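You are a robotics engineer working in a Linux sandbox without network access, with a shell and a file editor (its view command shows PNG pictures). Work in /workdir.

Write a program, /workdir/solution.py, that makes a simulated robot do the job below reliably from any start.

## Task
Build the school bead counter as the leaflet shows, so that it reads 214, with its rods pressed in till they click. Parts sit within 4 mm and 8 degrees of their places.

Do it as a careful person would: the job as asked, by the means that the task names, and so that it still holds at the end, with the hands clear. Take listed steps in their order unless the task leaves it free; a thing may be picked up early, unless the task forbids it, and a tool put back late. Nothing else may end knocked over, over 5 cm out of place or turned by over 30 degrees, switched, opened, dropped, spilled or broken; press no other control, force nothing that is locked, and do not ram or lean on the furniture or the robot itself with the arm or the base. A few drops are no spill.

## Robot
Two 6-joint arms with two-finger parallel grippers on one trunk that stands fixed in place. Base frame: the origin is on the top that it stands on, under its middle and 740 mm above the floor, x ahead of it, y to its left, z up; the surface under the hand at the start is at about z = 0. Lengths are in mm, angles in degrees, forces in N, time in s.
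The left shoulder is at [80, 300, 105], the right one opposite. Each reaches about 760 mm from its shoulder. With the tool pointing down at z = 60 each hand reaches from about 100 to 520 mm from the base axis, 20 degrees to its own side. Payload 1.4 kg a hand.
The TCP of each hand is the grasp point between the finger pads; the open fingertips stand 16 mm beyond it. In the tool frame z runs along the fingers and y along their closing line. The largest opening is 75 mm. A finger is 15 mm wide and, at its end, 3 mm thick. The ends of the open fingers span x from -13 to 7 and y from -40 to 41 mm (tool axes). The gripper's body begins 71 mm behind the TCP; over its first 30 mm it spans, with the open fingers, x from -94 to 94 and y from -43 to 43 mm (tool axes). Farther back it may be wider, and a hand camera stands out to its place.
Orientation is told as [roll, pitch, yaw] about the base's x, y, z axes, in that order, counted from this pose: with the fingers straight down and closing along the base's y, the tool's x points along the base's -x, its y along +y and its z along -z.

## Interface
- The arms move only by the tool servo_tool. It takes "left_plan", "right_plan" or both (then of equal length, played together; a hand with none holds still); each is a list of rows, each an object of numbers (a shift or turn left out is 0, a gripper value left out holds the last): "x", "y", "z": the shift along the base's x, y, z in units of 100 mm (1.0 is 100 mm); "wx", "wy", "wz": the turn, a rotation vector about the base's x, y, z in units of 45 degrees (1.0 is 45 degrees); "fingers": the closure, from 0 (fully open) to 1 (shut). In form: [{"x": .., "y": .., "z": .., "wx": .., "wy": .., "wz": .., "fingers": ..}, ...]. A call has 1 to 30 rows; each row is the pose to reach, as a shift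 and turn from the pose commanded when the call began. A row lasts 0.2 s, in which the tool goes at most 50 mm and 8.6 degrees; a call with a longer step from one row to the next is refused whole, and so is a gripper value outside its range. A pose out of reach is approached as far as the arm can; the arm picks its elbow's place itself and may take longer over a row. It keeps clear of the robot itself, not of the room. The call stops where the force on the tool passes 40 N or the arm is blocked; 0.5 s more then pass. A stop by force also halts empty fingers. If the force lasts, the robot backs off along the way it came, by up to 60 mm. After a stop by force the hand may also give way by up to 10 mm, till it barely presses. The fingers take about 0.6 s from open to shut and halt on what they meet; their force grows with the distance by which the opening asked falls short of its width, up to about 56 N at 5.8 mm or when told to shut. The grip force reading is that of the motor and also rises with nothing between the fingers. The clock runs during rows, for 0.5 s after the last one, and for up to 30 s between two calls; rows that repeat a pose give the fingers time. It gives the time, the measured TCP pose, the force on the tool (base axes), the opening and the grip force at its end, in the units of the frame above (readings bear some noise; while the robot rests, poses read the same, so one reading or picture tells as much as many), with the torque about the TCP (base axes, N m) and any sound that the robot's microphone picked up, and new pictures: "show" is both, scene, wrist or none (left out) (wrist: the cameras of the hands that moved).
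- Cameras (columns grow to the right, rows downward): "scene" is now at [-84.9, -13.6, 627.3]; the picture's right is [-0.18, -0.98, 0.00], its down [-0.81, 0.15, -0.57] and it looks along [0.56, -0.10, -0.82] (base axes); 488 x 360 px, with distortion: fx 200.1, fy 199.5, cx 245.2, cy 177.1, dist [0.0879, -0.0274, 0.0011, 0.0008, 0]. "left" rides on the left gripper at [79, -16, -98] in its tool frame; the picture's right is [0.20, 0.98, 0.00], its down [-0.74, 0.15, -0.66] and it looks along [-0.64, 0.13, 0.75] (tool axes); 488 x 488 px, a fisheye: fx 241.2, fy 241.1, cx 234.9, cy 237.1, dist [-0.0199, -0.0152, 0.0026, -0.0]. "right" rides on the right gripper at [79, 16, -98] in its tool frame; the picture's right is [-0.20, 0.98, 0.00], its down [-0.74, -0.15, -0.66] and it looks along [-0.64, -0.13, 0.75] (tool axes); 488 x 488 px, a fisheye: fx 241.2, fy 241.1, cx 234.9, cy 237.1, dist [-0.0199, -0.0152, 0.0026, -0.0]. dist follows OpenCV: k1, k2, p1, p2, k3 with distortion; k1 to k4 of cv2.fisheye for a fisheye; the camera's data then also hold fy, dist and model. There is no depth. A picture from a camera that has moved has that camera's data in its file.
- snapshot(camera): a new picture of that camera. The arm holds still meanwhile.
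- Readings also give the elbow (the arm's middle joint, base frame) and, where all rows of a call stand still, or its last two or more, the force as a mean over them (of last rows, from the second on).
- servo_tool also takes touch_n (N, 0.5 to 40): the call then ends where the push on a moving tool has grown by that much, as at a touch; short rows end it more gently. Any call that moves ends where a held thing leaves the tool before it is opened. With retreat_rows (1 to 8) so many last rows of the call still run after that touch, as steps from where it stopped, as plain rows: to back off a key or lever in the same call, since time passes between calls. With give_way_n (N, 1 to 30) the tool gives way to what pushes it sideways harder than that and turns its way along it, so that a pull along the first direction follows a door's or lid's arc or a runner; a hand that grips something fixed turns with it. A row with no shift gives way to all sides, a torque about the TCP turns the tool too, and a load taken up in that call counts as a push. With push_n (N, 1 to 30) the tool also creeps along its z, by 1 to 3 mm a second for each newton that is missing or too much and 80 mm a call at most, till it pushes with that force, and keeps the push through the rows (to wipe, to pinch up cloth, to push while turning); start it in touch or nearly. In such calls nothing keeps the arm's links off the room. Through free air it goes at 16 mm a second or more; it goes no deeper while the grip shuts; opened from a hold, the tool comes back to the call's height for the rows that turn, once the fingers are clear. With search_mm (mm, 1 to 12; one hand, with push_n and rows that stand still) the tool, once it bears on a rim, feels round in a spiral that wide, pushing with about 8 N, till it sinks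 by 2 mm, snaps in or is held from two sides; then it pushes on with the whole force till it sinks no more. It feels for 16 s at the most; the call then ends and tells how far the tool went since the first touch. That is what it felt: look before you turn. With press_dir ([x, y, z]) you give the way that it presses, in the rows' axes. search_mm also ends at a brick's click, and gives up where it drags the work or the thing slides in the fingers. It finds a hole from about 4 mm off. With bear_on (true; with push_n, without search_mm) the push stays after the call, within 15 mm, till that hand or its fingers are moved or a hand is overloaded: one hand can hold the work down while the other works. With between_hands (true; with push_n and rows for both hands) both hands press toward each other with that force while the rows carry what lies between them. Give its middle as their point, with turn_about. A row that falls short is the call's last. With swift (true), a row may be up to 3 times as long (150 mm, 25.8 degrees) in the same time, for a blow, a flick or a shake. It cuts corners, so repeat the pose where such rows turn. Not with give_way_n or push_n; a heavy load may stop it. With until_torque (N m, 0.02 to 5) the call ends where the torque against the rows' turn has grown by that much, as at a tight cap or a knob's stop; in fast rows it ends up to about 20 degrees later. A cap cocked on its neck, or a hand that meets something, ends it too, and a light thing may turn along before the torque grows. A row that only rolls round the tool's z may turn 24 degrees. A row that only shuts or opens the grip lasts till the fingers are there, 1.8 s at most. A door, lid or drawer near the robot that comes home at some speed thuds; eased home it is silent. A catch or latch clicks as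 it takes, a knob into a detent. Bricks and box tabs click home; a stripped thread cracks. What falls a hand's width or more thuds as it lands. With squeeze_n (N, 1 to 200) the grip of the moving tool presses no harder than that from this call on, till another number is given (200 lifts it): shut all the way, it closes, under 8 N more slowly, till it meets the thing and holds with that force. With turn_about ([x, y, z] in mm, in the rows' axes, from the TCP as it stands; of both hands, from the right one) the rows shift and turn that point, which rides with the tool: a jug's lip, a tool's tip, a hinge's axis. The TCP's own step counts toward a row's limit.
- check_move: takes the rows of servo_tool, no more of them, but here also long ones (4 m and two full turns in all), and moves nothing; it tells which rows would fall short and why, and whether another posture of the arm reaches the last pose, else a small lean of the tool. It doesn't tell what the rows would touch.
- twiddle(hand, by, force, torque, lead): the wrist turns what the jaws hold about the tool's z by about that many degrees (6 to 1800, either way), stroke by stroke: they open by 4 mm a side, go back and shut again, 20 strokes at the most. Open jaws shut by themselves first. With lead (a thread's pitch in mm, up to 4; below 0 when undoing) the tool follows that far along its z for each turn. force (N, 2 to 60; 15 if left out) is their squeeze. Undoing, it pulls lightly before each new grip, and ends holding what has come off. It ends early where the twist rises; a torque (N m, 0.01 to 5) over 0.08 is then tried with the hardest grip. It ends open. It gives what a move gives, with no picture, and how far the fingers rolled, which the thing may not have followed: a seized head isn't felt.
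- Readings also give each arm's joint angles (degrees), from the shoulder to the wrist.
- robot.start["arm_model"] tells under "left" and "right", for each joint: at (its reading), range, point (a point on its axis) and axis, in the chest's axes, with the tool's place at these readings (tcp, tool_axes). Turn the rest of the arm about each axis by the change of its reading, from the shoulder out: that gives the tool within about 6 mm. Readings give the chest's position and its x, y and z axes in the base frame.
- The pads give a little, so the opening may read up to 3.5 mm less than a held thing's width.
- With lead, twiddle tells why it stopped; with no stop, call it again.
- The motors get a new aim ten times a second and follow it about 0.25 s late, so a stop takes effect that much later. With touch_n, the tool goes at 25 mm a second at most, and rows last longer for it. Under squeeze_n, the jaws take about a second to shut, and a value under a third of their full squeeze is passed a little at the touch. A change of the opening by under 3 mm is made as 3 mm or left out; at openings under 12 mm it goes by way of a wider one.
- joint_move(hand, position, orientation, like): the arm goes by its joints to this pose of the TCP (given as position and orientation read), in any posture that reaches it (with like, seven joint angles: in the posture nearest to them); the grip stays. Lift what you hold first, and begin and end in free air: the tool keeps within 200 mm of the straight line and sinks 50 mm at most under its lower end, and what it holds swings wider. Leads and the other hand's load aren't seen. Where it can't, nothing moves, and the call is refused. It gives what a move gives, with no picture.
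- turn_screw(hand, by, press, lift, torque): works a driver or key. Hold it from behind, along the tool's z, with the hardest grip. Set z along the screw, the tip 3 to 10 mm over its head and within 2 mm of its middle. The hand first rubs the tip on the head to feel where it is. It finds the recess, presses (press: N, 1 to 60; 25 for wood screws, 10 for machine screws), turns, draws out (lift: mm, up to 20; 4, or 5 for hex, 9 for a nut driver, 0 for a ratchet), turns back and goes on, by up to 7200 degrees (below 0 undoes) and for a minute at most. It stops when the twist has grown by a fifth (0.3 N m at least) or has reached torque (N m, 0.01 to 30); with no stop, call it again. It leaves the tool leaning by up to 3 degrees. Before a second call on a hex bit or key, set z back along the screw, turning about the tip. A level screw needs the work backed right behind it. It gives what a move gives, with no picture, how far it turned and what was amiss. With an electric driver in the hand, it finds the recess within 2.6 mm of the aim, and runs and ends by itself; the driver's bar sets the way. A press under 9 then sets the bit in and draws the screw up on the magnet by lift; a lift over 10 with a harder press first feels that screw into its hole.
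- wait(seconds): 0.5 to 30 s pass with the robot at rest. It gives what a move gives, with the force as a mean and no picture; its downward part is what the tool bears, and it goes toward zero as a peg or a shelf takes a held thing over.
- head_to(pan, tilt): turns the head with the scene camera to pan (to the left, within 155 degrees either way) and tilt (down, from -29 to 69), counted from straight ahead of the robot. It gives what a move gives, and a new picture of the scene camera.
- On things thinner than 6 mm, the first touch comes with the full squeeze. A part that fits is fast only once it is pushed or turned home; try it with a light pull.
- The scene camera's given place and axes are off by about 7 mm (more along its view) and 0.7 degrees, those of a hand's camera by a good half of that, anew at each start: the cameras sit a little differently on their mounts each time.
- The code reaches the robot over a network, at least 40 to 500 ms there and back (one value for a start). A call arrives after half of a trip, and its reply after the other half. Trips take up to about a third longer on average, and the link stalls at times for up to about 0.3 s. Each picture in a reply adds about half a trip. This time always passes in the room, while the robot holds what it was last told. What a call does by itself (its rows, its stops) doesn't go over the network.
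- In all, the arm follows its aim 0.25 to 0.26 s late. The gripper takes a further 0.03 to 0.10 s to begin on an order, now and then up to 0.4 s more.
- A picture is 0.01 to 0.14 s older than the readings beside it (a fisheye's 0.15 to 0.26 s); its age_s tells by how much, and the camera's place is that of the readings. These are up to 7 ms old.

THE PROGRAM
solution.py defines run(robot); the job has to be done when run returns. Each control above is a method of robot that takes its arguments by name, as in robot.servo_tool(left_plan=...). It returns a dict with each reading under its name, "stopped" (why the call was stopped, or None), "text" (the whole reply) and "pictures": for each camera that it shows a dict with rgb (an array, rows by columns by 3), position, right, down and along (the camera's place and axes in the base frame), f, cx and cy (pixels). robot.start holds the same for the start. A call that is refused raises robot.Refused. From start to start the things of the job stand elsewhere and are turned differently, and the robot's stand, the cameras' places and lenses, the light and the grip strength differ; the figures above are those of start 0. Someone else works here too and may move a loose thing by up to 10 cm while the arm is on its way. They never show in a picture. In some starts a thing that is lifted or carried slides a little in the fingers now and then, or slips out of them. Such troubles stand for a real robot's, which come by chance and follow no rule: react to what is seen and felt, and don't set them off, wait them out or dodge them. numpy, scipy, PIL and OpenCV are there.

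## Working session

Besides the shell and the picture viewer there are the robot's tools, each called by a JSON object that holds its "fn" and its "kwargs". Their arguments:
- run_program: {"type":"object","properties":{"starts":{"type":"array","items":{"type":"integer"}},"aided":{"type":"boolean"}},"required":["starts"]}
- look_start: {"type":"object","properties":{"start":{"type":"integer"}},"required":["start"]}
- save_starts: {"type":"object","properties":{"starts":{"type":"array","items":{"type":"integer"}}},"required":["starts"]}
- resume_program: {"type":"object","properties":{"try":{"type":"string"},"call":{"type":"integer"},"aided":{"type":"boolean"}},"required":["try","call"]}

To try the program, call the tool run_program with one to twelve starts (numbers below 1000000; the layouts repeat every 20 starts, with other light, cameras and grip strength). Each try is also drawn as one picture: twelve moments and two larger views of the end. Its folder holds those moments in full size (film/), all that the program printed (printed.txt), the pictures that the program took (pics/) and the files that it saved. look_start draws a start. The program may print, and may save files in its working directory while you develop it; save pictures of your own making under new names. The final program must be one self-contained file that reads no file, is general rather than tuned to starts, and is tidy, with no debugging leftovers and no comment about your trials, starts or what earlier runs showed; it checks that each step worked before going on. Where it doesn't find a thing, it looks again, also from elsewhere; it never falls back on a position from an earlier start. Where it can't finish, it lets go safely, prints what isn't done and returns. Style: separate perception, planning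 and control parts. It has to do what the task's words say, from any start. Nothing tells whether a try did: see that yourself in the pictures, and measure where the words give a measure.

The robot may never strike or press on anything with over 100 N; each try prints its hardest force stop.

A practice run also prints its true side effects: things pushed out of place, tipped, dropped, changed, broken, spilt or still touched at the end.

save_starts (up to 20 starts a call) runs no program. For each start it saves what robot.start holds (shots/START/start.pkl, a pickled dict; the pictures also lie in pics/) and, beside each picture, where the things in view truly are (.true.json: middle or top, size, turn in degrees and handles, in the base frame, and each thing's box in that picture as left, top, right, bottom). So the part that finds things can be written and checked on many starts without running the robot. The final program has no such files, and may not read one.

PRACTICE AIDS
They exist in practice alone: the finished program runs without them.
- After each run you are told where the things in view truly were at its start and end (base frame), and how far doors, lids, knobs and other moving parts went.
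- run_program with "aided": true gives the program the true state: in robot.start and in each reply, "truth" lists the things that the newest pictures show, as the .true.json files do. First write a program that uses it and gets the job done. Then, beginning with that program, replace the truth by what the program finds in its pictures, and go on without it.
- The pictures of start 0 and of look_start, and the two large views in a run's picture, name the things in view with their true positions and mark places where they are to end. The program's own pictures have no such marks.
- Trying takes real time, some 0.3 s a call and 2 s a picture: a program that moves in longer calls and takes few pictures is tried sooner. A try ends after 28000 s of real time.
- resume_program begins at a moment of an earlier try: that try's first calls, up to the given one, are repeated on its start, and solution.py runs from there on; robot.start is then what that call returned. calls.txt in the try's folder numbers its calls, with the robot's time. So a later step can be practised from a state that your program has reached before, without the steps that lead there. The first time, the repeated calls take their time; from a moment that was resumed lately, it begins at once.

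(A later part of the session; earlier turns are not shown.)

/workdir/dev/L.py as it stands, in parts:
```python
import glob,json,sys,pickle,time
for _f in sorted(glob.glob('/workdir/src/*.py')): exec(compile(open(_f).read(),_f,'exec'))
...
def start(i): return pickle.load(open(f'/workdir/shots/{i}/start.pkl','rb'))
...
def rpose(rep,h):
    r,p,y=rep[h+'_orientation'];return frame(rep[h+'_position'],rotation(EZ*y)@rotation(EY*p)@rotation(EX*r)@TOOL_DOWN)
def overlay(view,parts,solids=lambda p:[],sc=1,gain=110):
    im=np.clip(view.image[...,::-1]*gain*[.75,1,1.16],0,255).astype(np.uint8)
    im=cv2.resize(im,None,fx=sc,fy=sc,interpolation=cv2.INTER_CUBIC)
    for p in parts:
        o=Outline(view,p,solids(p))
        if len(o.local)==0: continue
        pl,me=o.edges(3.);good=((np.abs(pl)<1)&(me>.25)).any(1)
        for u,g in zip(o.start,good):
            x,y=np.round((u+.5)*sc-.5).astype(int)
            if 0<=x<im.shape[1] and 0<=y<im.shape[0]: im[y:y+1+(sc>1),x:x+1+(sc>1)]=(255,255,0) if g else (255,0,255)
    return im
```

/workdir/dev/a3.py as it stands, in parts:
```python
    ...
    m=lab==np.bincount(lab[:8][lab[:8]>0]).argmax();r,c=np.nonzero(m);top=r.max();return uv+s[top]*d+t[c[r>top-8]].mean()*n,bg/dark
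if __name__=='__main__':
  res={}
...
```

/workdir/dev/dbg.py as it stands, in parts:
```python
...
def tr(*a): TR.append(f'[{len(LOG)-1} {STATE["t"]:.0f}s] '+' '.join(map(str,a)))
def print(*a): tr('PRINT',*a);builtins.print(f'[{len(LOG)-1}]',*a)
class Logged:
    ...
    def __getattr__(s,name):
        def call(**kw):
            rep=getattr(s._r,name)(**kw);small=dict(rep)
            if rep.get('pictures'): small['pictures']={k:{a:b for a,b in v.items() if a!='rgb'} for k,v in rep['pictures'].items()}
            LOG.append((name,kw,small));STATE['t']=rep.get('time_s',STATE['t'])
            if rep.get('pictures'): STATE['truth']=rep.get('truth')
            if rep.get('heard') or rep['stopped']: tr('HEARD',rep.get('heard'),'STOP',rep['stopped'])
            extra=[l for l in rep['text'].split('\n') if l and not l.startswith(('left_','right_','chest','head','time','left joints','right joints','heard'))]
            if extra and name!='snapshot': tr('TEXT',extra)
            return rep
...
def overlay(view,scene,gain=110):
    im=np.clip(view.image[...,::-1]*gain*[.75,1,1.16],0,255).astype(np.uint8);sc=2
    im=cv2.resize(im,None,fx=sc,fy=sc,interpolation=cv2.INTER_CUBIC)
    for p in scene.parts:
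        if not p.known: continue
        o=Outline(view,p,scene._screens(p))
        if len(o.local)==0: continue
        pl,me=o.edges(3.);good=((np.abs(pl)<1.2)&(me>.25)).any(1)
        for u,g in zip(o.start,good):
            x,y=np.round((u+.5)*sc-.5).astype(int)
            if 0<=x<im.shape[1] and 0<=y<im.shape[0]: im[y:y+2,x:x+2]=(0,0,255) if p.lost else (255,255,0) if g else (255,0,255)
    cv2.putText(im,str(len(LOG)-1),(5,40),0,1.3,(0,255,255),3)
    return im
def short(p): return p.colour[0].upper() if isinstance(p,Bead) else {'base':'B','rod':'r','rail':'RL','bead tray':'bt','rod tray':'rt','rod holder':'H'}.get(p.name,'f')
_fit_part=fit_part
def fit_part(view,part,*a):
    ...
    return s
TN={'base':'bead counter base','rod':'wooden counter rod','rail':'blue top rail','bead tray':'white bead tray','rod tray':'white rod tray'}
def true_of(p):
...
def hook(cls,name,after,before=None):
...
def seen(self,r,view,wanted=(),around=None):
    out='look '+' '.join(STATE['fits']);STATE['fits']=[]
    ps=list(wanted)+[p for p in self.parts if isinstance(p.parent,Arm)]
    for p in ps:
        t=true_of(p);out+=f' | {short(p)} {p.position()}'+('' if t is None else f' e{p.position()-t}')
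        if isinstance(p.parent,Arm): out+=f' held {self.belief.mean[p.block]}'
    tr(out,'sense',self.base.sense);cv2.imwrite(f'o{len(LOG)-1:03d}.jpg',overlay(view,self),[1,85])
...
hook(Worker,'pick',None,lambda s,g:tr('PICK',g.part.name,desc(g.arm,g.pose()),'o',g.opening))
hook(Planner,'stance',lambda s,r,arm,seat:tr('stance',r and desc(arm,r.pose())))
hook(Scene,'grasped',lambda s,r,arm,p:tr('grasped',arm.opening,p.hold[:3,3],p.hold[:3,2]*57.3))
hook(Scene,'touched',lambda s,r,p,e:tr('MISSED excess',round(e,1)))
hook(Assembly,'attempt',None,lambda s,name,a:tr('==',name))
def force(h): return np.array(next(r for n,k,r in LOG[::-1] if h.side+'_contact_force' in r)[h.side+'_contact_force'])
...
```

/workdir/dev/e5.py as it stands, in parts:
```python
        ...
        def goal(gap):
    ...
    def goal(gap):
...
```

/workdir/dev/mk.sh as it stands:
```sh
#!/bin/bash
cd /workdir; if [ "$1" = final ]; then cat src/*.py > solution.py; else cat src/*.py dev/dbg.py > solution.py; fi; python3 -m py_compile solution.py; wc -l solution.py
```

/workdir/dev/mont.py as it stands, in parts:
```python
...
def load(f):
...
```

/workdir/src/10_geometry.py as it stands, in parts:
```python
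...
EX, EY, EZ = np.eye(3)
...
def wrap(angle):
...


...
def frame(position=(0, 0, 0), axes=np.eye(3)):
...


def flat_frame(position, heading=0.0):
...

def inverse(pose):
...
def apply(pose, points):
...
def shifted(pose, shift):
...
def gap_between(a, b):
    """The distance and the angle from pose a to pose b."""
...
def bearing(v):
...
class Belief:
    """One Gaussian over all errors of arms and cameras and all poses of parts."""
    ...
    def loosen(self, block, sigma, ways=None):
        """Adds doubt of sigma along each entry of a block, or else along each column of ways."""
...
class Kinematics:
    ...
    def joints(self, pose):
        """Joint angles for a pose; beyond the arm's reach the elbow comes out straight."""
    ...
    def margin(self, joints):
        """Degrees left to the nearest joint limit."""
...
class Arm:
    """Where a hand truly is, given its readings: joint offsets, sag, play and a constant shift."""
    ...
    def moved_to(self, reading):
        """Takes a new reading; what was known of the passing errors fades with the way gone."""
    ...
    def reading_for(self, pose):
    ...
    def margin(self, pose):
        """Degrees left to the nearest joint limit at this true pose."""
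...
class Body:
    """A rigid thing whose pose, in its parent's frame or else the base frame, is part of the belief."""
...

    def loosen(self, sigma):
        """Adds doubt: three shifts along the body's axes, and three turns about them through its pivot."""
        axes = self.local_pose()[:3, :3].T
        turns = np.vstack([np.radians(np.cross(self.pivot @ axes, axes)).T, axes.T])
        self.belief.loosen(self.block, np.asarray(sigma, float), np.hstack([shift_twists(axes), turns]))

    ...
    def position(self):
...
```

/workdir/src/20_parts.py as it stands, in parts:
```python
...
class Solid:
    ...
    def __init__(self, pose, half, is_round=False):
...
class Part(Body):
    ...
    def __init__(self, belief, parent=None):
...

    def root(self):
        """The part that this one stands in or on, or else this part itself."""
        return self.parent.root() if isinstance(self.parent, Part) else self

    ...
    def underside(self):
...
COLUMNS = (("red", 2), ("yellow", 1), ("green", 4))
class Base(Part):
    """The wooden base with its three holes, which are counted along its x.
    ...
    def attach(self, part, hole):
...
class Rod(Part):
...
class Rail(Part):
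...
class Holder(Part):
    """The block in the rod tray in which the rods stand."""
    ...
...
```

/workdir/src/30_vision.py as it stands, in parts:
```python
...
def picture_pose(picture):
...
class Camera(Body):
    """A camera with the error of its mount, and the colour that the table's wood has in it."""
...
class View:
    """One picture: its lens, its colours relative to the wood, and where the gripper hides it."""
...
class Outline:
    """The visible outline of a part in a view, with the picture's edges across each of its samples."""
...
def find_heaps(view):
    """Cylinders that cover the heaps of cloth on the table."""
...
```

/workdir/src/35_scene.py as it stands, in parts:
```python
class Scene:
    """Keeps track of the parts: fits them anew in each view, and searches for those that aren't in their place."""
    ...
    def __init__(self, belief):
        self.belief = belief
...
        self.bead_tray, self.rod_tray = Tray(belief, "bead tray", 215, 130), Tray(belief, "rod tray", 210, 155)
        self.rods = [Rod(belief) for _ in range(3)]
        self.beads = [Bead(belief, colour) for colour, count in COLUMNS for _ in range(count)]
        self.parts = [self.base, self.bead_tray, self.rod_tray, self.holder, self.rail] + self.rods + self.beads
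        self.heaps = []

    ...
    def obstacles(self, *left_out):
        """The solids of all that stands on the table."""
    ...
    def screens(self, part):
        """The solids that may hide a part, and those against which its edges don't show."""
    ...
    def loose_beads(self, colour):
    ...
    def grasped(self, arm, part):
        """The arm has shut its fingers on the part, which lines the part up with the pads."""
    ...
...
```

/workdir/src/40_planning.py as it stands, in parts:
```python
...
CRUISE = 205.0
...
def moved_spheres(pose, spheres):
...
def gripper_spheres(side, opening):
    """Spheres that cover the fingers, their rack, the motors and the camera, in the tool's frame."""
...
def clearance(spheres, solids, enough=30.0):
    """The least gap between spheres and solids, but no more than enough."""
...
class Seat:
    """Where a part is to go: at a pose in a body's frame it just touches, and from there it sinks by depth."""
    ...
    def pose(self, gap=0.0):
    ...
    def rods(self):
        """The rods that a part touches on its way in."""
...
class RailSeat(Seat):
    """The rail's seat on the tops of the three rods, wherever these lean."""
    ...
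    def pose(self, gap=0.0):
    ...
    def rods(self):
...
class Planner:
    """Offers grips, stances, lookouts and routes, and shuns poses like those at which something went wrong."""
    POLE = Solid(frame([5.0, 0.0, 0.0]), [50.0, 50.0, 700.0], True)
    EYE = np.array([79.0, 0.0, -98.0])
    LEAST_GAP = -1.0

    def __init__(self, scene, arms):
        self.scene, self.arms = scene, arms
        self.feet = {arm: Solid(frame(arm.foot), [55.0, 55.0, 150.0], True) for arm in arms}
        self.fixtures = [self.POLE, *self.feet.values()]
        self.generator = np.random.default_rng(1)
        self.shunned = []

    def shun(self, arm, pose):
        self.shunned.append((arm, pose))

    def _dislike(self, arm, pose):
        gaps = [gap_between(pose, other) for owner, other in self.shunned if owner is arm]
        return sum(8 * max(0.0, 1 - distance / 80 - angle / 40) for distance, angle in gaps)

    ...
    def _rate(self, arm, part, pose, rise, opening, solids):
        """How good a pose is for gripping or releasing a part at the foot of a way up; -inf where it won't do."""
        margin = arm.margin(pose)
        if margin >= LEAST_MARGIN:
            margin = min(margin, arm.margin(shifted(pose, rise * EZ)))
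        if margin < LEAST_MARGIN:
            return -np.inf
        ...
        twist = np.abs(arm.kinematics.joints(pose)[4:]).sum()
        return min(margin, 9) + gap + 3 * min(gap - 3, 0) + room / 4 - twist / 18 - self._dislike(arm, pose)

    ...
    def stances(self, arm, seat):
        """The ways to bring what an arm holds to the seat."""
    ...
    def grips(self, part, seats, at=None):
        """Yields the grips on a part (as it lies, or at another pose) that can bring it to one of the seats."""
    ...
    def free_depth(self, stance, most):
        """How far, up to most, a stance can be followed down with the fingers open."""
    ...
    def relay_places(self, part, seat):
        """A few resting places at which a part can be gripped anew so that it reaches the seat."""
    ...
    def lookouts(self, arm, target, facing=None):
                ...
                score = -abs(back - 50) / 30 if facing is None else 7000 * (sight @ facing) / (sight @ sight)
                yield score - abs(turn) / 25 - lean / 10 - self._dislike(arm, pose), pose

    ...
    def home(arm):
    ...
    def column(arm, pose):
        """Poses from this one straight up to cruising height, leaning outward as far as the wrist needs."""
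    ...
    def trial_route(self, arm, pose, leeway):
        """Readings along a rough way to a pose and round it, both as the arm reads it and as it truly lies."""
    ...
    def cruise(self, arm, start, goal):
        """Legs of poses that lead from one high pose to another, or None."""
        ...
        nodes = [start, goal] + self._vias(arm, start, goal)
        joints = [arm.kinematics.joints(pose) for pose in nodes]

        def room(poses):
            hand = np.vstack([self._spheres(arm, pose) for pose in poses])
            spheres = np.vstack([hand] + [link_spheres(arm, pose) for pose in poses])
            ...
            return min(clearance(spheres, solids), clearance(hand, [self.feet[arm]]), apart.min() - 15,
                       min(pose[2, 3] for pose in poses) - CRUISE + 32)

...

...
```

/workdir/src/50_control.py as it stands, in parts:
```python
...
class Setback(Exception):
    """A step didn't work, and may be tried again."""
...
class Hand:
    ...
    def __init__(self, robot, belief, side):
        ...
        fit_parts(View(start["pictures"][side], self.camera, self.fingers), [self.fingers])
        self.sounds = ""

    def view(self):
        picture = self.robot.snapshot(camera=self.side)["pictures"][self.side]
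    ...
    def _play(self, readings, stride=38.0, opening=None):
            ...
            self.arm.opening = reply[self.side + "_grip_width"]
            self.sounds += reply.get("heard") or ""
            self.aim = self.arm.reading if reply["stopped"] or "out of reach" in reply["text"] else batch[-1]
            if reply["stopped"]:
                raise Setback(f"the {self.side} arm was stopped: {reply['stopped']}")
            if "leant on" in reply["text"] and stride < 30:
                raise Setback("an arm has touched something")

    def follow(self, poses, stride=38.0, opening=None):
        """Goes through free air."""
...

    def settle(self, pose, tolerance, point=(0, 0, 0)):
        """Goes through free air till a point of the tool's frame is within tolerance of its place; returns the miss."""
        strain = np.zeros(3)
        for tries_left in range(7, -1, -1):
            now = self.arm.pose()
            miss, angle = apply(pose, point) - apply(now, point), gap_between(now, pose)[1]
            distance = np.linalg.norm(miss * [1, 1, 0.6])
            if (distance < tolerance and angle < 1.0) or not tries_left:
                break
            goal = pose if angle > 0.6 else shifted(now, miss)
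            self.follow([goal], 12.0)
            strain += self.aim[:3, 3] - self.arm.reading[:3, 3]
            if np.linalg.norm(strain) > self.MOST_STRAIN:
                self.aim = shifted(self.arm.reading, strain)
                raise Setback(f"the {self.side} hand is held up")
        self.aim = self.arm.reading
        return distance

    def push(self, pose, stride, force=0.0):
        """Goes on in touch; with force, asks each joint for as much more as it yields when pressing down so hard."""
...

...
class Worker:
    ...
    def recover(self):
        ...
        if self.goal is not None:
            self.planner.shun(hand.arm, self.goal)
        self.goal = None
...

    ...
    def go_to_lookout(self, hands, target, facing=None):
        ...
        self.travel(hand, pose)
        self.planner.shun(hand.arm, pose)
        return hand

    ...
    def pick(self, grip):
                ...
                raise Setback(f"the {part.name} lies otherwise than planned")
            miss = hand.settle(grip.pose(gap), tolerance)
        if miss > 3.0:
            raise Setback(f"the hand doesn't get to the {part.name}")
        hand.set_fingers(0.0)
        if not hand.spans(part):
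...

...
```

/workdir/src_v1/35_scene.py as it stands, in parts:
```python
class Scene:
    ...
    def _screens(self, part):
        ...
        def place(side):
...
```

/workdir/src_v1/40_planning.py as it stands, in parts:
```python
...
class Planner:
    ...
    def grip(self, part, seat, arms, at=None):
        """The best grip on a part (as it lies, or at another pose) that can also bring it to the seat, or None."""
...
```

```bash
            self.worker.need(base)
            if abs(base.sense) < 3:
                self.worker.inspect(base, apply(base.pose(), side * base.half[1] * EY), side * base.pose()[:3, 1])
        if abs(base.sense) < 2:
            raise Setback("the labels on the base can't be read")

    def fit_rod(self, hole):
        worker, scene, base = self.worker, self.scene, self.base
        worker.need(base)
        worker.need(scene.rod_tray)
        if not (scene.holder.known or worker.inspect(scene.holder, scene.rod_tray.position())):
            raise Setback("the rods aren't to be seen")
        seat = Seat(base, frame(base.mouth(hole) + Rod.half[2] * EZ), base.HOLE_DEPTH, hole)
        stance = worker.bring([rod for rod in scene.rods if rod not in base.rods], seat)
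        hand, rod = worker.busy, stance.part
        hand.sounds = ""
        worker.mate(hand, stance)
        for force in (17.0, 25.0, 33.0):
            if "snap" not in hand.sounds:
                hand.push(stance.pose(-seat.depth), 6.0, force)
        if "snap" not in hand.sounds:
            hand.relax()
            if not worker.look(hand, base, rod) or seat.gap(rod) > 1.5 - seat.depth:
                raise Setback("the rod hasn't clicked")
        worker.let_go(hand, seat)
        worker.look(hand, rod)

    def _check_seated(self, part, seat):
        """Makes sure that a part shows in the counter, or else that it lies nowhere else."""
        if not self.worker.confirm(part):
            self.scene.set_down(part, part.position(), lost=True)
            if self.worker.locate(part):
                raise Setback(f"the {part.name} has fallen off")
            self.base.attach(part, seat.hole)

    def thread_bead(self, column):
        worker, base = self.worker, self.base
        worker.need(base)
        hole = base.hole_of(column)
        seat = Seat(base.rods[hole], frame((Rod.half[2] + Bead.half[2]) * EZ), 40.0, hole)
        stance = worker.bring(self.scene.loose_beads(COLUMNS[column][0]), seat)
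        hand = worker.busy
        worker.mate(hand, stance)
        hand.push(stance.pose(-worker.planner.free_depth(stance, 70.0)), 10.0)
        worker.let_go(hand, seat)
        self._check_seated(stance.part, seat)

    def fit_rail(self):
        worker, rail, seat = self.worker, self.scene.rail, RailSeat(self.base)
        worker.need(self.base)
        stance = worker.bring([rail], seat)
        hand = worker.busy
        worker.mate(hand, stance)
        hand.push(stance.pose(-seat.depth), 4.0, 6.0)
        worker.let_go(hand, seat)
        self._check_seated(rail, seat)
        ends = apply(rail.local_pose(), [self.base.PITCH * EX, -self.base.PITCH * EX])
        if ends[:, 2].max() > self.base.place_for(rail)[2] + 3.5:
            raise Setback("the rail doesn't sit on all three rods")

    def steps(self):
        """Yields each step's name and action, in the leaflet's order."""
        yield "finding the parts", self.survey
        yield "reading the labels", self.read_labels
        for hole in sorted(range(3), key=lambda hole: -apply(self.base.pose(), self.base.mouth(hole))[1]):
            yield "pressing in a rod", functools.partial(self.fit_rod, hole)
        for column, (colour, count) in enumerate(COLUMNS):
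            for _ in range(count):
                yield f"threading a {colour} bead", functools.partial(self.thread_bead, column)
        yield "setting the rail on", self.fit_rail

    def attempt(self, name, action):
        """Tries a step till it works; returns whether it did."""
        for count in range(self.ATTEMPTS):
            try:
                if count:
                    self.worker.recover()
                action()
                return True
            except (Setback, self.robot.Refused) as setback:
                print(f"{name}: {setback}")
        return False

    def clear_hands(self):
        """Puts down what is still held, and parks both hands."""
        worker = self.worker
        worker.busy.relax()
        for hand in sorted(worker.hands, key=lambda hand: hand is not worker.busy):
            if hand.arm.load:
                worker.put_down(hand, worker.planner.resting_places(hand.arm.load))
            worker.park(hand)


def run(robot):
    assembly = Assembly(robot)
    for name, action in assembly.steps():
        if not assembly.attempt(name, action):
            print(f"Not done: {name}, and the steps after it.")
            break
    else:
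        print("The bead counter is built and reads 214.")
    if not assembly.attempt("clearing the hands", assembly.clear_hands):
        print("Not done: clearing the hands.")
EOF
python3 - <<'E'
import re
def sub(f,a,b,n=1):
    s=open(f).read();assert s.count(a)>=1,(f,a);open(f,'w').write(s.replace(a,b) if n==0 else s.replace(a,b,n))
P='/workdir/src/20_parts.py';S='/workdir/src/35_scene.py'
sub(P,'''    the shape its edges show in pictures, and spine is half the line along which it can be gripped.
''','''    the shape its edges show in pictures, and spine is half the line along which it can be gripped.
    Fingers come at it with one of its OPENINGS. It is pushed PROBE deep toward its seat, and is in
    once it gets deeper than ENTERED.
''')
sub(P,'''    HELD_SIGMA = np.array([0.8, 0.3, 1.5, 0.5, 0.7, 0.0])
''','''    OPENINGS, PROBE, ENTERED = (34,), 13.0, 4.0
    HELD_SIGMA = np.array([0.8, 0.3, 1.5, 0.5, 0.7, 0.0])
''')
sub(P,'''    HELD_SIGMA = np.array([1.2, 0.4, 1.5, 0.7, 2.0, 0.0])
''','''    OPENINGS, PROBE, ENTERED = (50, 44), 15.0, 7.5
    HELD_SIGMA = np.array([1.2, 0.4, 1.5, 0.7, 2.0, 0.0])
''')
sub(P,'''    HELD_SIGMA = np.array([1.5, 0.4, 1.5, 0.7, 2.0, 0.7])
''','''    OPENINGS, PROBE, ENTERED = (50, 40, 34), 12.0, 6.0
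    HELD_SIGMA = np.array([1.5, 0.4, 1.5, 0.7, 2.0, 0.7])
''')
sub(P,'''        part.place(frame(self.place_for(part, hole)), part.SEATED_SIGMA, self, -part.half[2] * EZ)
''','''        part.place(frame(self.place_for(part, hole)), part.SEATED_SIGMA, self, -part.half[2] * EZ)
        part.lost = False
''')
sub(P,'''    HOLE_DEPTH = 24.0

    def mouth(self, hole):
        return np.array([(hole - 1) * self.PITCH, 0.0, self.half[2]])
''','''    HOLE_DEPTH = 24.0

    def __init__(self, belief):
        super().__init__(belief)
        self.rods = [None, None, None]

    def mouth(self, hole):
        return np.array([(hole - 1) * self.PITCH, 0.0, self.half[2]])

    def attach(self, rod, hole):
        rod.place(frame(self.mouth(hole) + (rod.half[2] - self.HOLE_DEPTH) * EZ), [0.4, 0.4, 0.3, 0.8, 0.8, 0.0], self, -rod.half * EZ)
        self.rods[hole] = rod

    def detach(self, part):
        self.rods = [None if rod is part else rod for rod in self.rods]
''')
sub(S,'''        self.base, self.rail, self.holder = Base(belief), Rail(belief), Holder(belief)
''','''        self.table, self.base, self.rail, self.holder = Body(belief), Base(belief), Rail(belief), Holder(belief)
''')
sub(S,'''        self.base.detach(part)
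        part.place(frame(apply''','''        self._free(part)
        part.place(frame(apply''')
sub(S,'''    def grasped(self, arm, part):''','''    @staticmethod
    def _free(part):
        if isinstance(part.parent, Arm):
            part.parent.load = None
        elif part.parent is not None:
            part.parent.detach(part)

    def grasped(self, arm, part):''')
s=open(S).read()
a=s.index('    def seated(self');b=s.index('        part.place(flat_frame([*point[:2], self.floor(point)')
s=s[:a]+'''    def released(self, arm, seat):
        """The arm has let go of its part at a seat."""
        part = arm.load
        if seat.body is self.table:
            self.set_down(part, part.position())
            return
        host = self.base if isinstance(seat.body, Rod) else seat.body
        self._free(part)
        self._swayed(seat)
        host.attach(part, seat.hole)
        host.root().loosen(self.NUDGE / 4)

    def set_down(self, part, point, lost=False):
        """The part is neither held nor in the counter, but rests at about this point."""
        self._free(part)
'''+s[b:]
s=s.replace('''                rod.place(frame(self.holder.mouth(hole) + (Rod.half[2] - Holder.HOLE_DEPTH) * EZ),
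                          [0.4, 0.4, 0.3, 0.8, 0.8, 0.0], self.holder, -Rod.half * EZ)
''','''                self.holder.attach(rod, hole)
''')
s=s.replace('''            confirmed += found or []
            if found and part is self.rod_tray and not self.holder.known:
                self._find_holder(view)
''','''            confirmed += found or []
            if found and part is self.rod_tray and not self.holder.known:
                confirmed += self._find_holder(view)
''')
s=s.replace('''        """Finds on which side of their tray the rods stand."""''','''        """Finds on which side of their tray the rods stand; returns them with their holder."""''')
s=s.replace('''        if supports[side] > max(0.6, supports[-side] + 0.15):
            fit(side)
            for part in [self.holder] + self.rods:
                part.known, part.lost = True, False
''','''        if supports[side] < max(0.6, supports[-side] + 0.15):
            return []
        fit(side)
        for part in [self.holder] + self.rods:
            part.known, part.lost = True, False
        return [self.holder] + self.rods
''')
open(S,'w').write(s)
E
tail -25 src/35_scene.py
```

```text
                if bead and self._adopt(view, bead, point, 0.0):
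                    lost.remove(bead)
                    found.append(bead)
        return found

    def _find_holder(self, view):
        """Finds on which side of their tray the rods stand; returns them with their holder."""
        def fit(side):
            self.holder.place(frame([0, side * Holder.OFF_MIDDLE, Tray.FLOOR + Holder.half[2] - self.rod_tray.half[2]]),
                              [1.0, 1.0, 0.3, 0.0, 0.0, 0.5], self.rod_tray)
            for hole, rod in enumerate(self.rods):
                self.holder.attach(rod, hole)
            return fit_parts(view, [self.holder] + self.rods, self.screens).get(self.holder, 0.0)

        saved, supports = self.belief.save(), {}
        for side in (1, -1):
            supports[side] = fit(side)
            self.belief.restore(saved)
        side = max(supports, key=supports.get)
        if supports[side] < max(0.6, supports[-side] + 0.15):
            return []
        fit(side)
        for part in [self.holder] + self.rods:
            part.known, part.lost = True, False
        return [self.holder] + self.rods
```

```bash
cd /workdir; grep -h unsettled runs/009*/trace.txt | python3 -c "
import sys,re,numpy as np
v=[np.linalg.norm(np.array(re.search(r'unsettled \[(.*?)\]',l)[1].split(),float)*[1,1,.6]) for l in sys.stdin]
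print(len(v),np.round(sorted(v),1))"
python3 - <<'E'
def sub(f,a,b):
    s=open(f).read();assert s.count(a)==1,(f,a,s.count(a));open(f,'w').write(s.replace(a,b))
P='/workdir/src/20_parts.py';S='/workdir/src/35_scene.py';C='/workdir/src/50_control.py';L='/workdir/src/40_planning.py'
sub(P,'''    def __init__(self, belief):
        super().__init__(belief)
        self.rods = [None, None, None]

    def mouth''','''    def __init__(self, belief, tray):
        super().__init__(belief, tray)
        self.rods = [None, None, None]

    def mouth''')
sub(P,'''    def root(self):''','''    def loosen(self, sigma):
        super().loosen(np.multiply(sigma, [1, 1, 1, 1, 1, not self.is_round]))

    def root(self):''')
sub(S,'''        self.table, self.base, self.rail, self.holder = Body(belief), Base(belief), Rail(belief), Holder(belief)
''','''        self.table, self.base, self.rail = Body(belief), Base(belief), Rail(belief)
''')
sub(S,'''        self.rods = [Rod(belief) for _ in range(3)]
''','''        self.holder = Holder(belief, self.rod_tray)
        self.rods = [Rod(belief, self.holder) for _ in range(3)]
''')
sub(C,'''            if "leant on" in reply["text"] and stride < 30:
                raise Setback("an arm has touched something")
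''','')
sub(C,'''            self.sounds += reply.get("heard") or ""
''','''            self.sounds += reply.get("heard") or ""
            self.leaning = "leant on" in reply["text"]
''')
sub(C,'''        self.sounds = ""

    def view''','''        self.sounds, self.leaning = "", False

    def view''')
s=open(C).read();a=s.index('    def settle(');b=s.index('    def push(')
s=s[:a]+'''    def settle(self, pose, tolerance, point=(0, 0, 0)):
        """Goes through free air till a point of the tool's frame is within tolerance of its place, or nearly."""
        strain = np.zeros(3)
        for tries_left in range(7, -1, -1):
            now = self.arm.pose()
            miss, angle = apply(pose, point) - apply(now, point), gap_between(now, pose)[1]
            excess = np.linalg.norm(miss * [1, 1, 0.6]) - tolerance
            if (excess < 0 and angle < 1.0) or (excess < 2.5 and not tries_left):
                self.aim = self.arm.reading
                return
            self.follow([pose if angle > 0.6 else shifted(now, miss)], 12.0)
            strain += self.aim[:3, 3] - self.arm.reading[:3, 3]
            if self.leaning or np.linalg.norm(strain) > self.MOST_STRAIN:
                break
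        self.aim = shifted(self.arm.reading, strain)
        raise Setback(f"the {self.side} hand doesn't get to its place")

'''+s[b:]
open(C,'w').write(s)
sub(C,'''            miss = hand.settle(grip.pose(gap), tolerance)
        if miss > 3.0:
            raise Setback(f"the hand doesn't get to the {part.name}")
''','''            hand.settle(grip.pose(gap), tolerance)
''')
sub(C,'''        self.planner.shun(hand.arm, pose)
        return hand''','''        self.planner.looked_from.append((hand.arm, pose))
        return hand''')
sub(C,'''            self.planner.shun(hand.arm, self.goal)''','''            self.planner.failed_at.append((hand.arm, self.goal))''')
sub(L,'''        self.shunned = []

    def shun(self, arm, pose):
        self.shunned.append((arm, pose))

    def _dislike(self, arm, pose):
        gaps = [gap_between(pose, other) for owner, other in self.shunned if owner is arm]
''','''        self.failed_at, self.looked_from = [], []

    @staticmethod
    def _dislike(arm, pose, history):
        gaps = [gap_between(pose, other) for owner, other in history if owner is arm]
''')
sub(L,'twist / 18 - self._dislike(arm, pose)','twist / 18 - self._dislike(arm, pose, self.failed_at)')
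sub(L,'lean / 10 - self._dislike(arm, pose), pose','lean / 10 - self._dislike(arm, pose, self.failed_at + self.looked_from), pose')
sub(L,'''    """Offers grips, stances, lookouts and routes, and shuns poses like those at which something went wrong."""''',
'''    """Offers grips, stances, lookouts and routes; it shuns poses like those that failed or have been looked from."""''')
D='/workdir/dev/dbg.py'
sub(D,"o=Outline(view,p,scene._screens(p))","o=Outline(view,p,*scene.screens(p))")
s=open(D).read();a=s.index('_fit_part=fit_part');b=s.index('TN=')
s=s[:a]+'''_fit_parts=fit_parts
def fit_parts(view,parts,*a):
    S=_fit_parts(view,parts,*a)
    if S: STATE['fits'].append('/'.join(f'{short(p)}{"*" if isinstance(p.parent,Arm) else ""}{"" if S[p]>=p.least_support else "!"}{min(99,100*S[p]):.0f}' for p in parts if p in S))
    return S
'''+s[b:]
a=s.index("hook(Planner,'stance'");b=s.index("hook(Assembly,'attempt'")
s=s[:a]+'''def chosen(s,r,options):
    tr('chosen',type(r).__name__,r and desc(r.arm,r.pose()),r and round(r.score,1),'rejected',STATE.pop('rej',0))
hook(Worker,'first_in_reach',chosen)
def cleared(s,r,readings): STATE['rej']=STATE.get('rej',0)+(not r)
hook(Hand,'clears_robot',cleared)
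hook(Worker,'put_down',None,lambda s,h,pl:tr('PUT DOWN',[p.pose()[:3,3].round() for p in pl[:4]]))
hook(Worker,'go_to_lookout',lambda s,r,hs,t,f=None:tr('lookout',r and desc(r.arm,r.arm.pose()),'at',t))
hook(Scene,'grasped',lambda s,r,arm,p:tr('grasped',arm.opening,p.origin[:3,3],p.origin[:3,2]*57.3))
def rel(p,seat): return apply(inverse(seat.pose()),p.underside()+p.half[2]*EZ)
hook(Scene,'missed',None,lambda s,p,seat:tr('MISSED',rel(p,seat)))
hook(Scene,'entered',None,lambda s,p,seat:tr('entered',rel(p,seat)))
'''+s[b:]
s=s.replace("if extra and name!='snapshot': tr","if extra and name not in('snapshot','check_move'): tr")
s=s.replace("if rep.get('heard') or rep['stopped']","if rep.get('heard') or rep.get('stopped')")
s=s.replace("        if isinstance(p.parent,Arm): out+=f' held {self.belief.mean[p.block]}'","        if isinstance(p.parent,(Arm,Base)): out+=f' {\"held\" if isinstance(p.parent,Arm) else \"seat\"} {self.belief.mean[p.block]}'")
open(D,'w').write(s)
E
cat > dev/tp.py <<'EOF'
# offline planning on the true layouts
from L import *
def things(i):
    T={}
    for f in glob.glob(f'/workdir/shots/{i}/pics/*.true.json'):
        for t in json.load(open(f))['things']: T[(t['name'],tuple(t['centre']))]=t
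    return list(T.values())
def true_scene(i):
    T=things(i);s=start(i);b=Belief();sc=Scene(b)
    arms=[Arm(b,h,(60,y),rpose(s,h)) for h,y in(('right',-300),('left',300))]
    g=lambda n:[t for t in T if t['name']==n]
    def put(p,pos,yaw,parent=None): p.place(flat_frame(pos,yaw),np.zeros(6),parent);p.known,p.lost=True,False
    t=g('bead counter base')[0];put(sc.base,t['centre'],t['yaw'])
    t=g('white rod tray')[0];put(sc.rod_tray,[*t['centre'][:2],6.5],t['yaw'])
    put(sc.holder,[0,40,10.5],0,sc.rod_tray)
    for k,r in enumerate(sc.rods): sc.holder.attach(r,k);r.known,r.lost=True,False
    t=g('blue top rail')[0];put(sc.rail,t['centre'],t['yaw'])
    t=g('white bead tray')
    if t: put(sc.bead_tray,[*t[0]['centre'][:2],6.5],t[0]['yaw'])
    else:
        r=min((x for x in g('red bead') if x['centre'][2]>9),key=lambda x:x['centre'][1]);put(sc.bead_tray,[r['centre'][0]+28,r['centre'][1]+48,6.5],-90)
    for c,_ in COLUMNS:
        for bd,t in zip([x for x in sc.beads if x.colour==c],g(c+' bead')): put(bd,np.array(t['centre'])-[0,0,.5],0)
    cam=Camera(b,picture_pose(s['pictures']['scene']));sc.heaps=find_heaps(View(s['pictures']['scene'],cam))
    return sc,arms,Planner(sc,arms)
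def desc(arm,P):
    q=arm.kinematics.joints(P);lean=np.degrees(np.arctan2(-P[2,0],-P[2,2]));h=bearing(np.cross(P[:3,1],EZ))
    return f'{arm.side[0]} L{lean:.0f} d{wrap(h-bearing(P[:3,3]-arm.foot)):.0f} m{arm.margin(P):.0f}'
def go(pl,arm,P):
    a=pl.column(arm,arm.pose());c=pl.column(arm,P);legs=pl.cruise(arm,a[-1],c[-1]);arm.moved_to(arm.reading_for(P))
    return ('' if legs and len(legs)==1 else f' v{legs and len(legs)}')+('' if c[-1][2,3]>200 else f' top{c[-1][2,3]:.0f}')
best=lambda os:max(os,key=lambda o:o.score,default=None)
def do(sc,pl,part,seats):
    G=list(pl.grips(part,seats));g=best(G)
    if not g: return None
    arm=g.arm;arm.opening=g.opening
    for o in pl.arms:
        if o is not arm: o.moved_to(o.reading_for(pl.home(o)))
    gap=clearance(moved_spheres(g.pose(),gripper_spheres(arm.side,g.opening)),sc.obstacles(part))
    pl.trial_route(arm,g.pose(),10.)
    out=f'n{len(G)} '+desc(arm,g.pose())+f' o{g.opening} c{gap:.0f}'+go(pl,arm,g.pose());sc.grasped(arm,part);arm.opening=2*part.half[1]
    st=next(filter(None,(best(pl.stances(arm,s)) for s in seats)),None)
    if not st: return out+' NO STANCE'
    out+=' > '+desc(arm,st.pose(7))+go(pl,arm,st.pose())
    if isinstance(part,Bead) and st.depth: out+=f' dp{pl.free_depth(st,70):.0f}'
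    if isinstance(part,Rail): out+=f' tilt{np.degrees(np.arccos(st.turn[2,2])):.0f} x{part.pivot[0]:.0f}'
    if isinstance(part,Rod): out+=f' g{75-part.pivot[2]:.0f}'
    sc.released(arm,st.seat)
    return out
def job(sc,pl,parts,seat):
    parts=sorted(parts,key=lambda r:np.linalg.norm(r.position()-seat.pose()[:3,3]))
    for p in parts:
        r=do(sc,pl,p,[seat])
        if r: return r
    for p in parts:
        r=do(sc,pl,p,pl.relay_places(p,seat))
        if r: return 'RELAY '+r+str(p.position())+' '+str(do(sc,pl,p,[seat]))
    return 'NONE'
if __name__=='__main__':
  for i in map(int,sys.argv[1:]):
    t0=time.time();sc,arms,pl=true_scene(i);base=sc.base;base.sense=1;R=[]
    for hole in sorted(range(3),key=lambda h:-apply(base.pose(),base.mouth(h))[1]):
        R.append(job(sc,pl,[r for r in sc.rods if r not in base.rods],Seat(base,frame(base.mouth(hole)+75*EZ),20.,hole)))
    for k,(c,n) in enumerate(COLUMNS):
        for j in range(n): R.append(job(sc,pl,sc.loose_beads(c),Seat(base.rods[k],frame(81.5*EZ),40.,k)))
    R.append(job(sc,pl,[sc.rail],RailSeat(base)))
    V=os.environ.get('V')
    print('==',i,'%.0fs'%(time.time()-t0),''.join(r.split()[1] if r[0]=='n' else '*' for r in R),' | '.join(f'{k}: {r}' for k,r in enumerate(R) if V or k==10 or r[0]!='n' or ' v' in r or 'NO' in r or 'top' in r or int(r.split()[0][1:])<12 and k>2))
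EOF
sed -i 's/^import glob,json,sys,pickle,time/import glob,json,sys,pickle,time,os/; s/o=Outline(view,p,solids(p))/o=Outline(view,p,*solids(p))/; s/solids=lambda p:\[\]/solids=lambda p:((),())/' dev/L.py
dev/mk.sh; cd dev; (python3 tp.py 0 1 2 3 4 5 6 7 8 9 > /tmp/a.txt 2>&1 & python3 tp.py 10 11 12 13 14 15 16 17 18 19 > /tmp/b.txt 2>&1; wait); cat /tmp/a.txt /tmp/b.txt
```

```text
73 [ 0.6  0.7  0.8  0.8  0.8  0.9  0.9  0.9  0.9  0.9  0.9  0.9  1.   1.
  1.   1.1  1.1  1.1  1.1  1.1  1.2  1.2  1.2  1.2  1.2  1.2  1.2  1.3
  1.4  1.5  1.5  1.5  1.6  1.7  1.7  1.8  1.8  1.9  2.2  2.2  3.1  3.6
  4.2  5.9  6.2  6.9  9.7 10.8 11.9 12.9 13.3 14.4 14.6 16.  16.1 16.2
 16.4 16.7 17.3 17.4 17.6 18.7 20.1 23.4 23.5 23.8 25.3 26.7 26.9 27.
 28.2 28.2 29.3]
2274 solution.py
== 0 7s rrrrlrrrrrr 4: n37 l L30 d39 m19 o50 c16 > l L30 d-8 m18 v2 dp70 | 10: n38 r L20 d-39 m31 o50 c12 > r L20 d-48 m8 tilt0 x20
== 1 8s rrrrrrrrrrr 10: n14 r L20 d-59 m36 o50 c12 > r L20 d23 m16 tilt0 x20
== 2 11s rrrrlrrlrlr 10: n73 r L20 d80 m33 o50 c12 > r L20 d66 m8 tilt3 x-20
== 3 11s rrrrrrrrllr 4: n7 r L35 d52 m39 o50 c3 > r L35 d11 m37 dp45 | 10: n36 r L20 d51 m26 o50 c11 > r L20 d-54 m8 tilt0 x20
== 4 8s rrrrrrrrrrr 10: n24 r L20 d-59 m36 o50 c12 > r L20 d-30 m15 tilt0 x20
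== 5 9s rrrrrrrrrrr 10: n36 r L12 d-80 m37 o50 c15 > r L12 d-3 m9 tilt0 x-22
== 6 10s rrrrrrrrrrr 5: n3 r L40 d38 m49 o50 c20 > r L40 d-18 m32 dp70 | 10: n57 r L20 d-66 m27 o50 c13 > r L20 d54 m8 tilt0 x20
== 7 10s rrrrrrrrrrr 10: n24 r L20 d99 m14 o34 c1 > r L20 d-67 m4 tilt0 x45
== 8 11s rrrrlrrrrlr 8: n122 r L15 d-76 m27 o50 c14 v2 > r L15 d3 m10 v2 dp70 | 10: n64 r L20 d-59 m36 o50 c12 > r L20 d-53 m8 tilt0 x21
== 9 10s rrrlrrrrrrr 4: n5 r L40 d52 m42 o44 c2 > r L40 d-6 m38 dp70 | 5: n152 r L20 d-45 m36 o50 c13 v2 > r L20 d7 m18 dp70 | 10: n44 r L-0 d-73 m30 o50 c10 > r L-0 d-89 m4 tilt6 x-26
== 10 8s rrrrrrrrrrr 10: n31 r L20 d-43 m31 o50 c12 > r L20 d-33 m13 tilt0 x20
== 11 11s rrrrrrrrrrr 10: n40 r L20 d-73 m39 o40 c4 > r L20 d37 m13 tilt0 x20
== 12 12s rrrrrlrrrlr 2: n126 r L13 d7 m25 o34 c30 > r L13 d-4 m8 v2 g30 | 8: n50 r L20 d-75 m28 o50 c9 v2 > r L20 d-3 m17 dp60 | 10: n24 r L12 d99 m22 o50 c8 > r L12 d-19 m8 tilt0 x-46
== 13 8s rrrrrrrrrrr 10: n14 r L12 d-45 m43 o50 c12 > r L12 d16 m9 tilt0 x22
== 14 9s rrrrrrrrrrr 10: n53 r L20 d-55 m37 o50 c12 > r L20 d54 m9 tilt0 x20
== 15 18s rrrrrrrrrrr 5: n129 r L15 d-75 m30 o50 c16 > r L15 d3 m13 v2 dp65 | 10: n47 r L20 d-51 m36 o50 c12 > r L20 d-54 m9 tilt0 x20
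== 16 10s rrrlrrrrrlr 5: n135 r L20 d-45 m36 o50 c13 v2 > r L20 d-6 m18 dp70 | 9: n2 l L-40 d79 m24 o44 c17 top104 > l L-40 d118 m13 dp70 | 10: n50 r L12 d-61 m28 o50 c12 > r L12 d-77 m6 tilt6 x22
== 17 9s rrrrrrrrrrr 9: n4 r L40 d25 m34 o50 c9 > r L40 d-24 m37 dp55 | 10: n28 r L12 d-66 m37 o50 c12 > r L12 d-10 m9 tilt0 x22
== 18 10s rrrrrlrrrrr 10: n40 r L12 d-48 m42 o50 c12 > r L12 d-75 m3 tilt3 x22
== 19 9s rrrllrrrrrr 5: n162 r L20 d-45 m36 o50 c13 > r L20 d2 m17 v2 dp70 | 8: n34 r L35 d4 m41 o44 c5 > r L35 d-34 m15 v2 dp70 | 9: n2 r L40 d26 m32 o50 c7 v2 > r L40 d-34 m17 v2 dp70 | 10: n25 r L12 d-65 m28 o50 c12 > r L12 d-12 m9 tilt0 x21
```

```bash
cd /workdir; python3 - <<'E'
def sub(f,a,b):
    s=open(f).read();assert s.count(a)==1,(f,a,s.count(a));open(f,'w').write(s.replace(a,b))
L='/workdir/src/40_planning.py'
sub(L,'''                       min(pose[2, 3] for pose in poses) - CRUISE + 32)''','''                       min(pose[2, 3] for pose in poses) - lowest)''')
sub(L,'''        joints = [arm.kinematics.joints(pose) for pose in nodes]

        def room''','''        joints = [arm.kinematics.joints(pose) for pose in nodes]
        lowest = min(CRUISE, start[2, 3], goal[2, 3]) - 32

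        def room''')
E
dev/mk.sh
```

```text
2275 solution.py
```

{"fn": "run_program", "kwargs": {"starts": [3], "aided": true}}

```text
start 3: the program ran to its end; ended at 791 s after 566 calls; force stops 0; side effects: none; picture: runs/011_start3/film.png
truly, at the start (base frame, mm): bead counter base middle [234.0, -47.0, 15.0], turned 178.0 degrees; red bead middle [117.0, 221.0, 7.0], turned 39.0 degrees; red bead middle [185.0, 152.0, 11.0], turned -90.0 degrees; yellow bead middle [185.0, 200.0, 11.0], turned -90.0 degrees; green bead middle [194.0, 332.0, 7.0], turned 145.0 degrees; green bead middle [183.0, 261.0, 11.0], turned -167.0 degrees; green bead middle [241.0, 176.0, 11.0], turned -90.0 degrees; green bead middle [241.0, 128.0, 11.0], turned -90.0 degrees; blue top rail middle [194.0, -264.0, 13.0], turned 73.0 degrees; wooden counter rod middle [260.0, -224.0, 81.0], turned -86.0 degrees; wooden counter rod middle [264.0, -279.0, 81.0], turned -86.0 degrees; wooden counter rod middle [268.0, -334.0, 81.0], turned -86.0 degrees; white rod tray middle [224.0, -282.0, 15.0], turned -86.0 degrees; teal t-shirt middle [277.0, 469.0, 37.0], its own corners (two of the hem, then the upper outer ends) [[277.0, 389.0, 2.0], [266.0, 463.0, 1.0], [371.0, 518.0, 1.0], [194.0, 415.0, 1.0]], the middle of its top edge [291.0, 553.0, 5.0], 19% lying open; bead counter leaflet middle [519.0, 90.0, 133.0], turned -83.0 degrees; white bead tray middle [213.0, 200.0, 7.0], turned -90.0 degrees
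truly, at the end (base frame, mm): bead counter base middle [234.0, -47.0, 15.0], turned 178.0 degrees; red bead middle [295.0, -49.0, 50.0], turned -84.0 degrees; red bead middle [294.0, -49.0, 37.0], turned -122.0 degrees; yellow bead middle [234.0, -47.0, 37.0], turned -62.0 degrees; green bead middle [175.0, -44.0, 76.0], turned 9.0 degrees; green bead middle [174.0, -44.0, 63.0], turned 178.0 degrees; green bead middle [174.0, -44.0, 50.0], turned -62.0 degrees; green bead middle [174.0, -45.0, 37.0], turned -92.0 degrees; blue top rail middle [235.0, -46.0, 159.0], turned -2.0 degrees; wooden counter rod middle [174.0, -44.0, 85.0], turned -47.0 degrees; wooden counter rod middle [234.0, -46.0, 85.0], turned -32.0 degrees; wooden counter rod middle [295.0, -49.0, 85.0], turned -30.0 degrees; teal t-shirt middle [277.0, 469.0, 37.0], its own corners (two of the hem, then the upper outer ends) [[277.0, 389.0, 2.0], [266.0, 463.0, 1.0], [371.0, 518.0, 1.0], [194.0, 415.0, 1.0]], the middle of its top edge [291.0, 553.0, 5.0], 19% lying open; blue shorts middle [282.0, -559.0, 32.0], its own corners (two of the hem, then the upper outer ends) [[246.0, -598.0, 1.0], [362.0, -572.0, 1.0], [316.0, -524.0, 4.0], [284.0, -501.0, 1.0]], the middle of its top edge [311.0, -455.0, 20.0], 23% lying open; white rod tray middle [224.0, -281.0, 15.0], turned -86.0 degrees; white bead tray middle [214.0, 199.0, 7.0], turned -90.0 degrees
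[95] threading a red bead: the red bead lies otherwise than planned
[397] setting the rail on: the rail or its seat has shifted
[490] setting the rail on: the rail doesn't go in
[563] The bead counter is built and reads 214.
calls 567 pics 110 cpu 112
```

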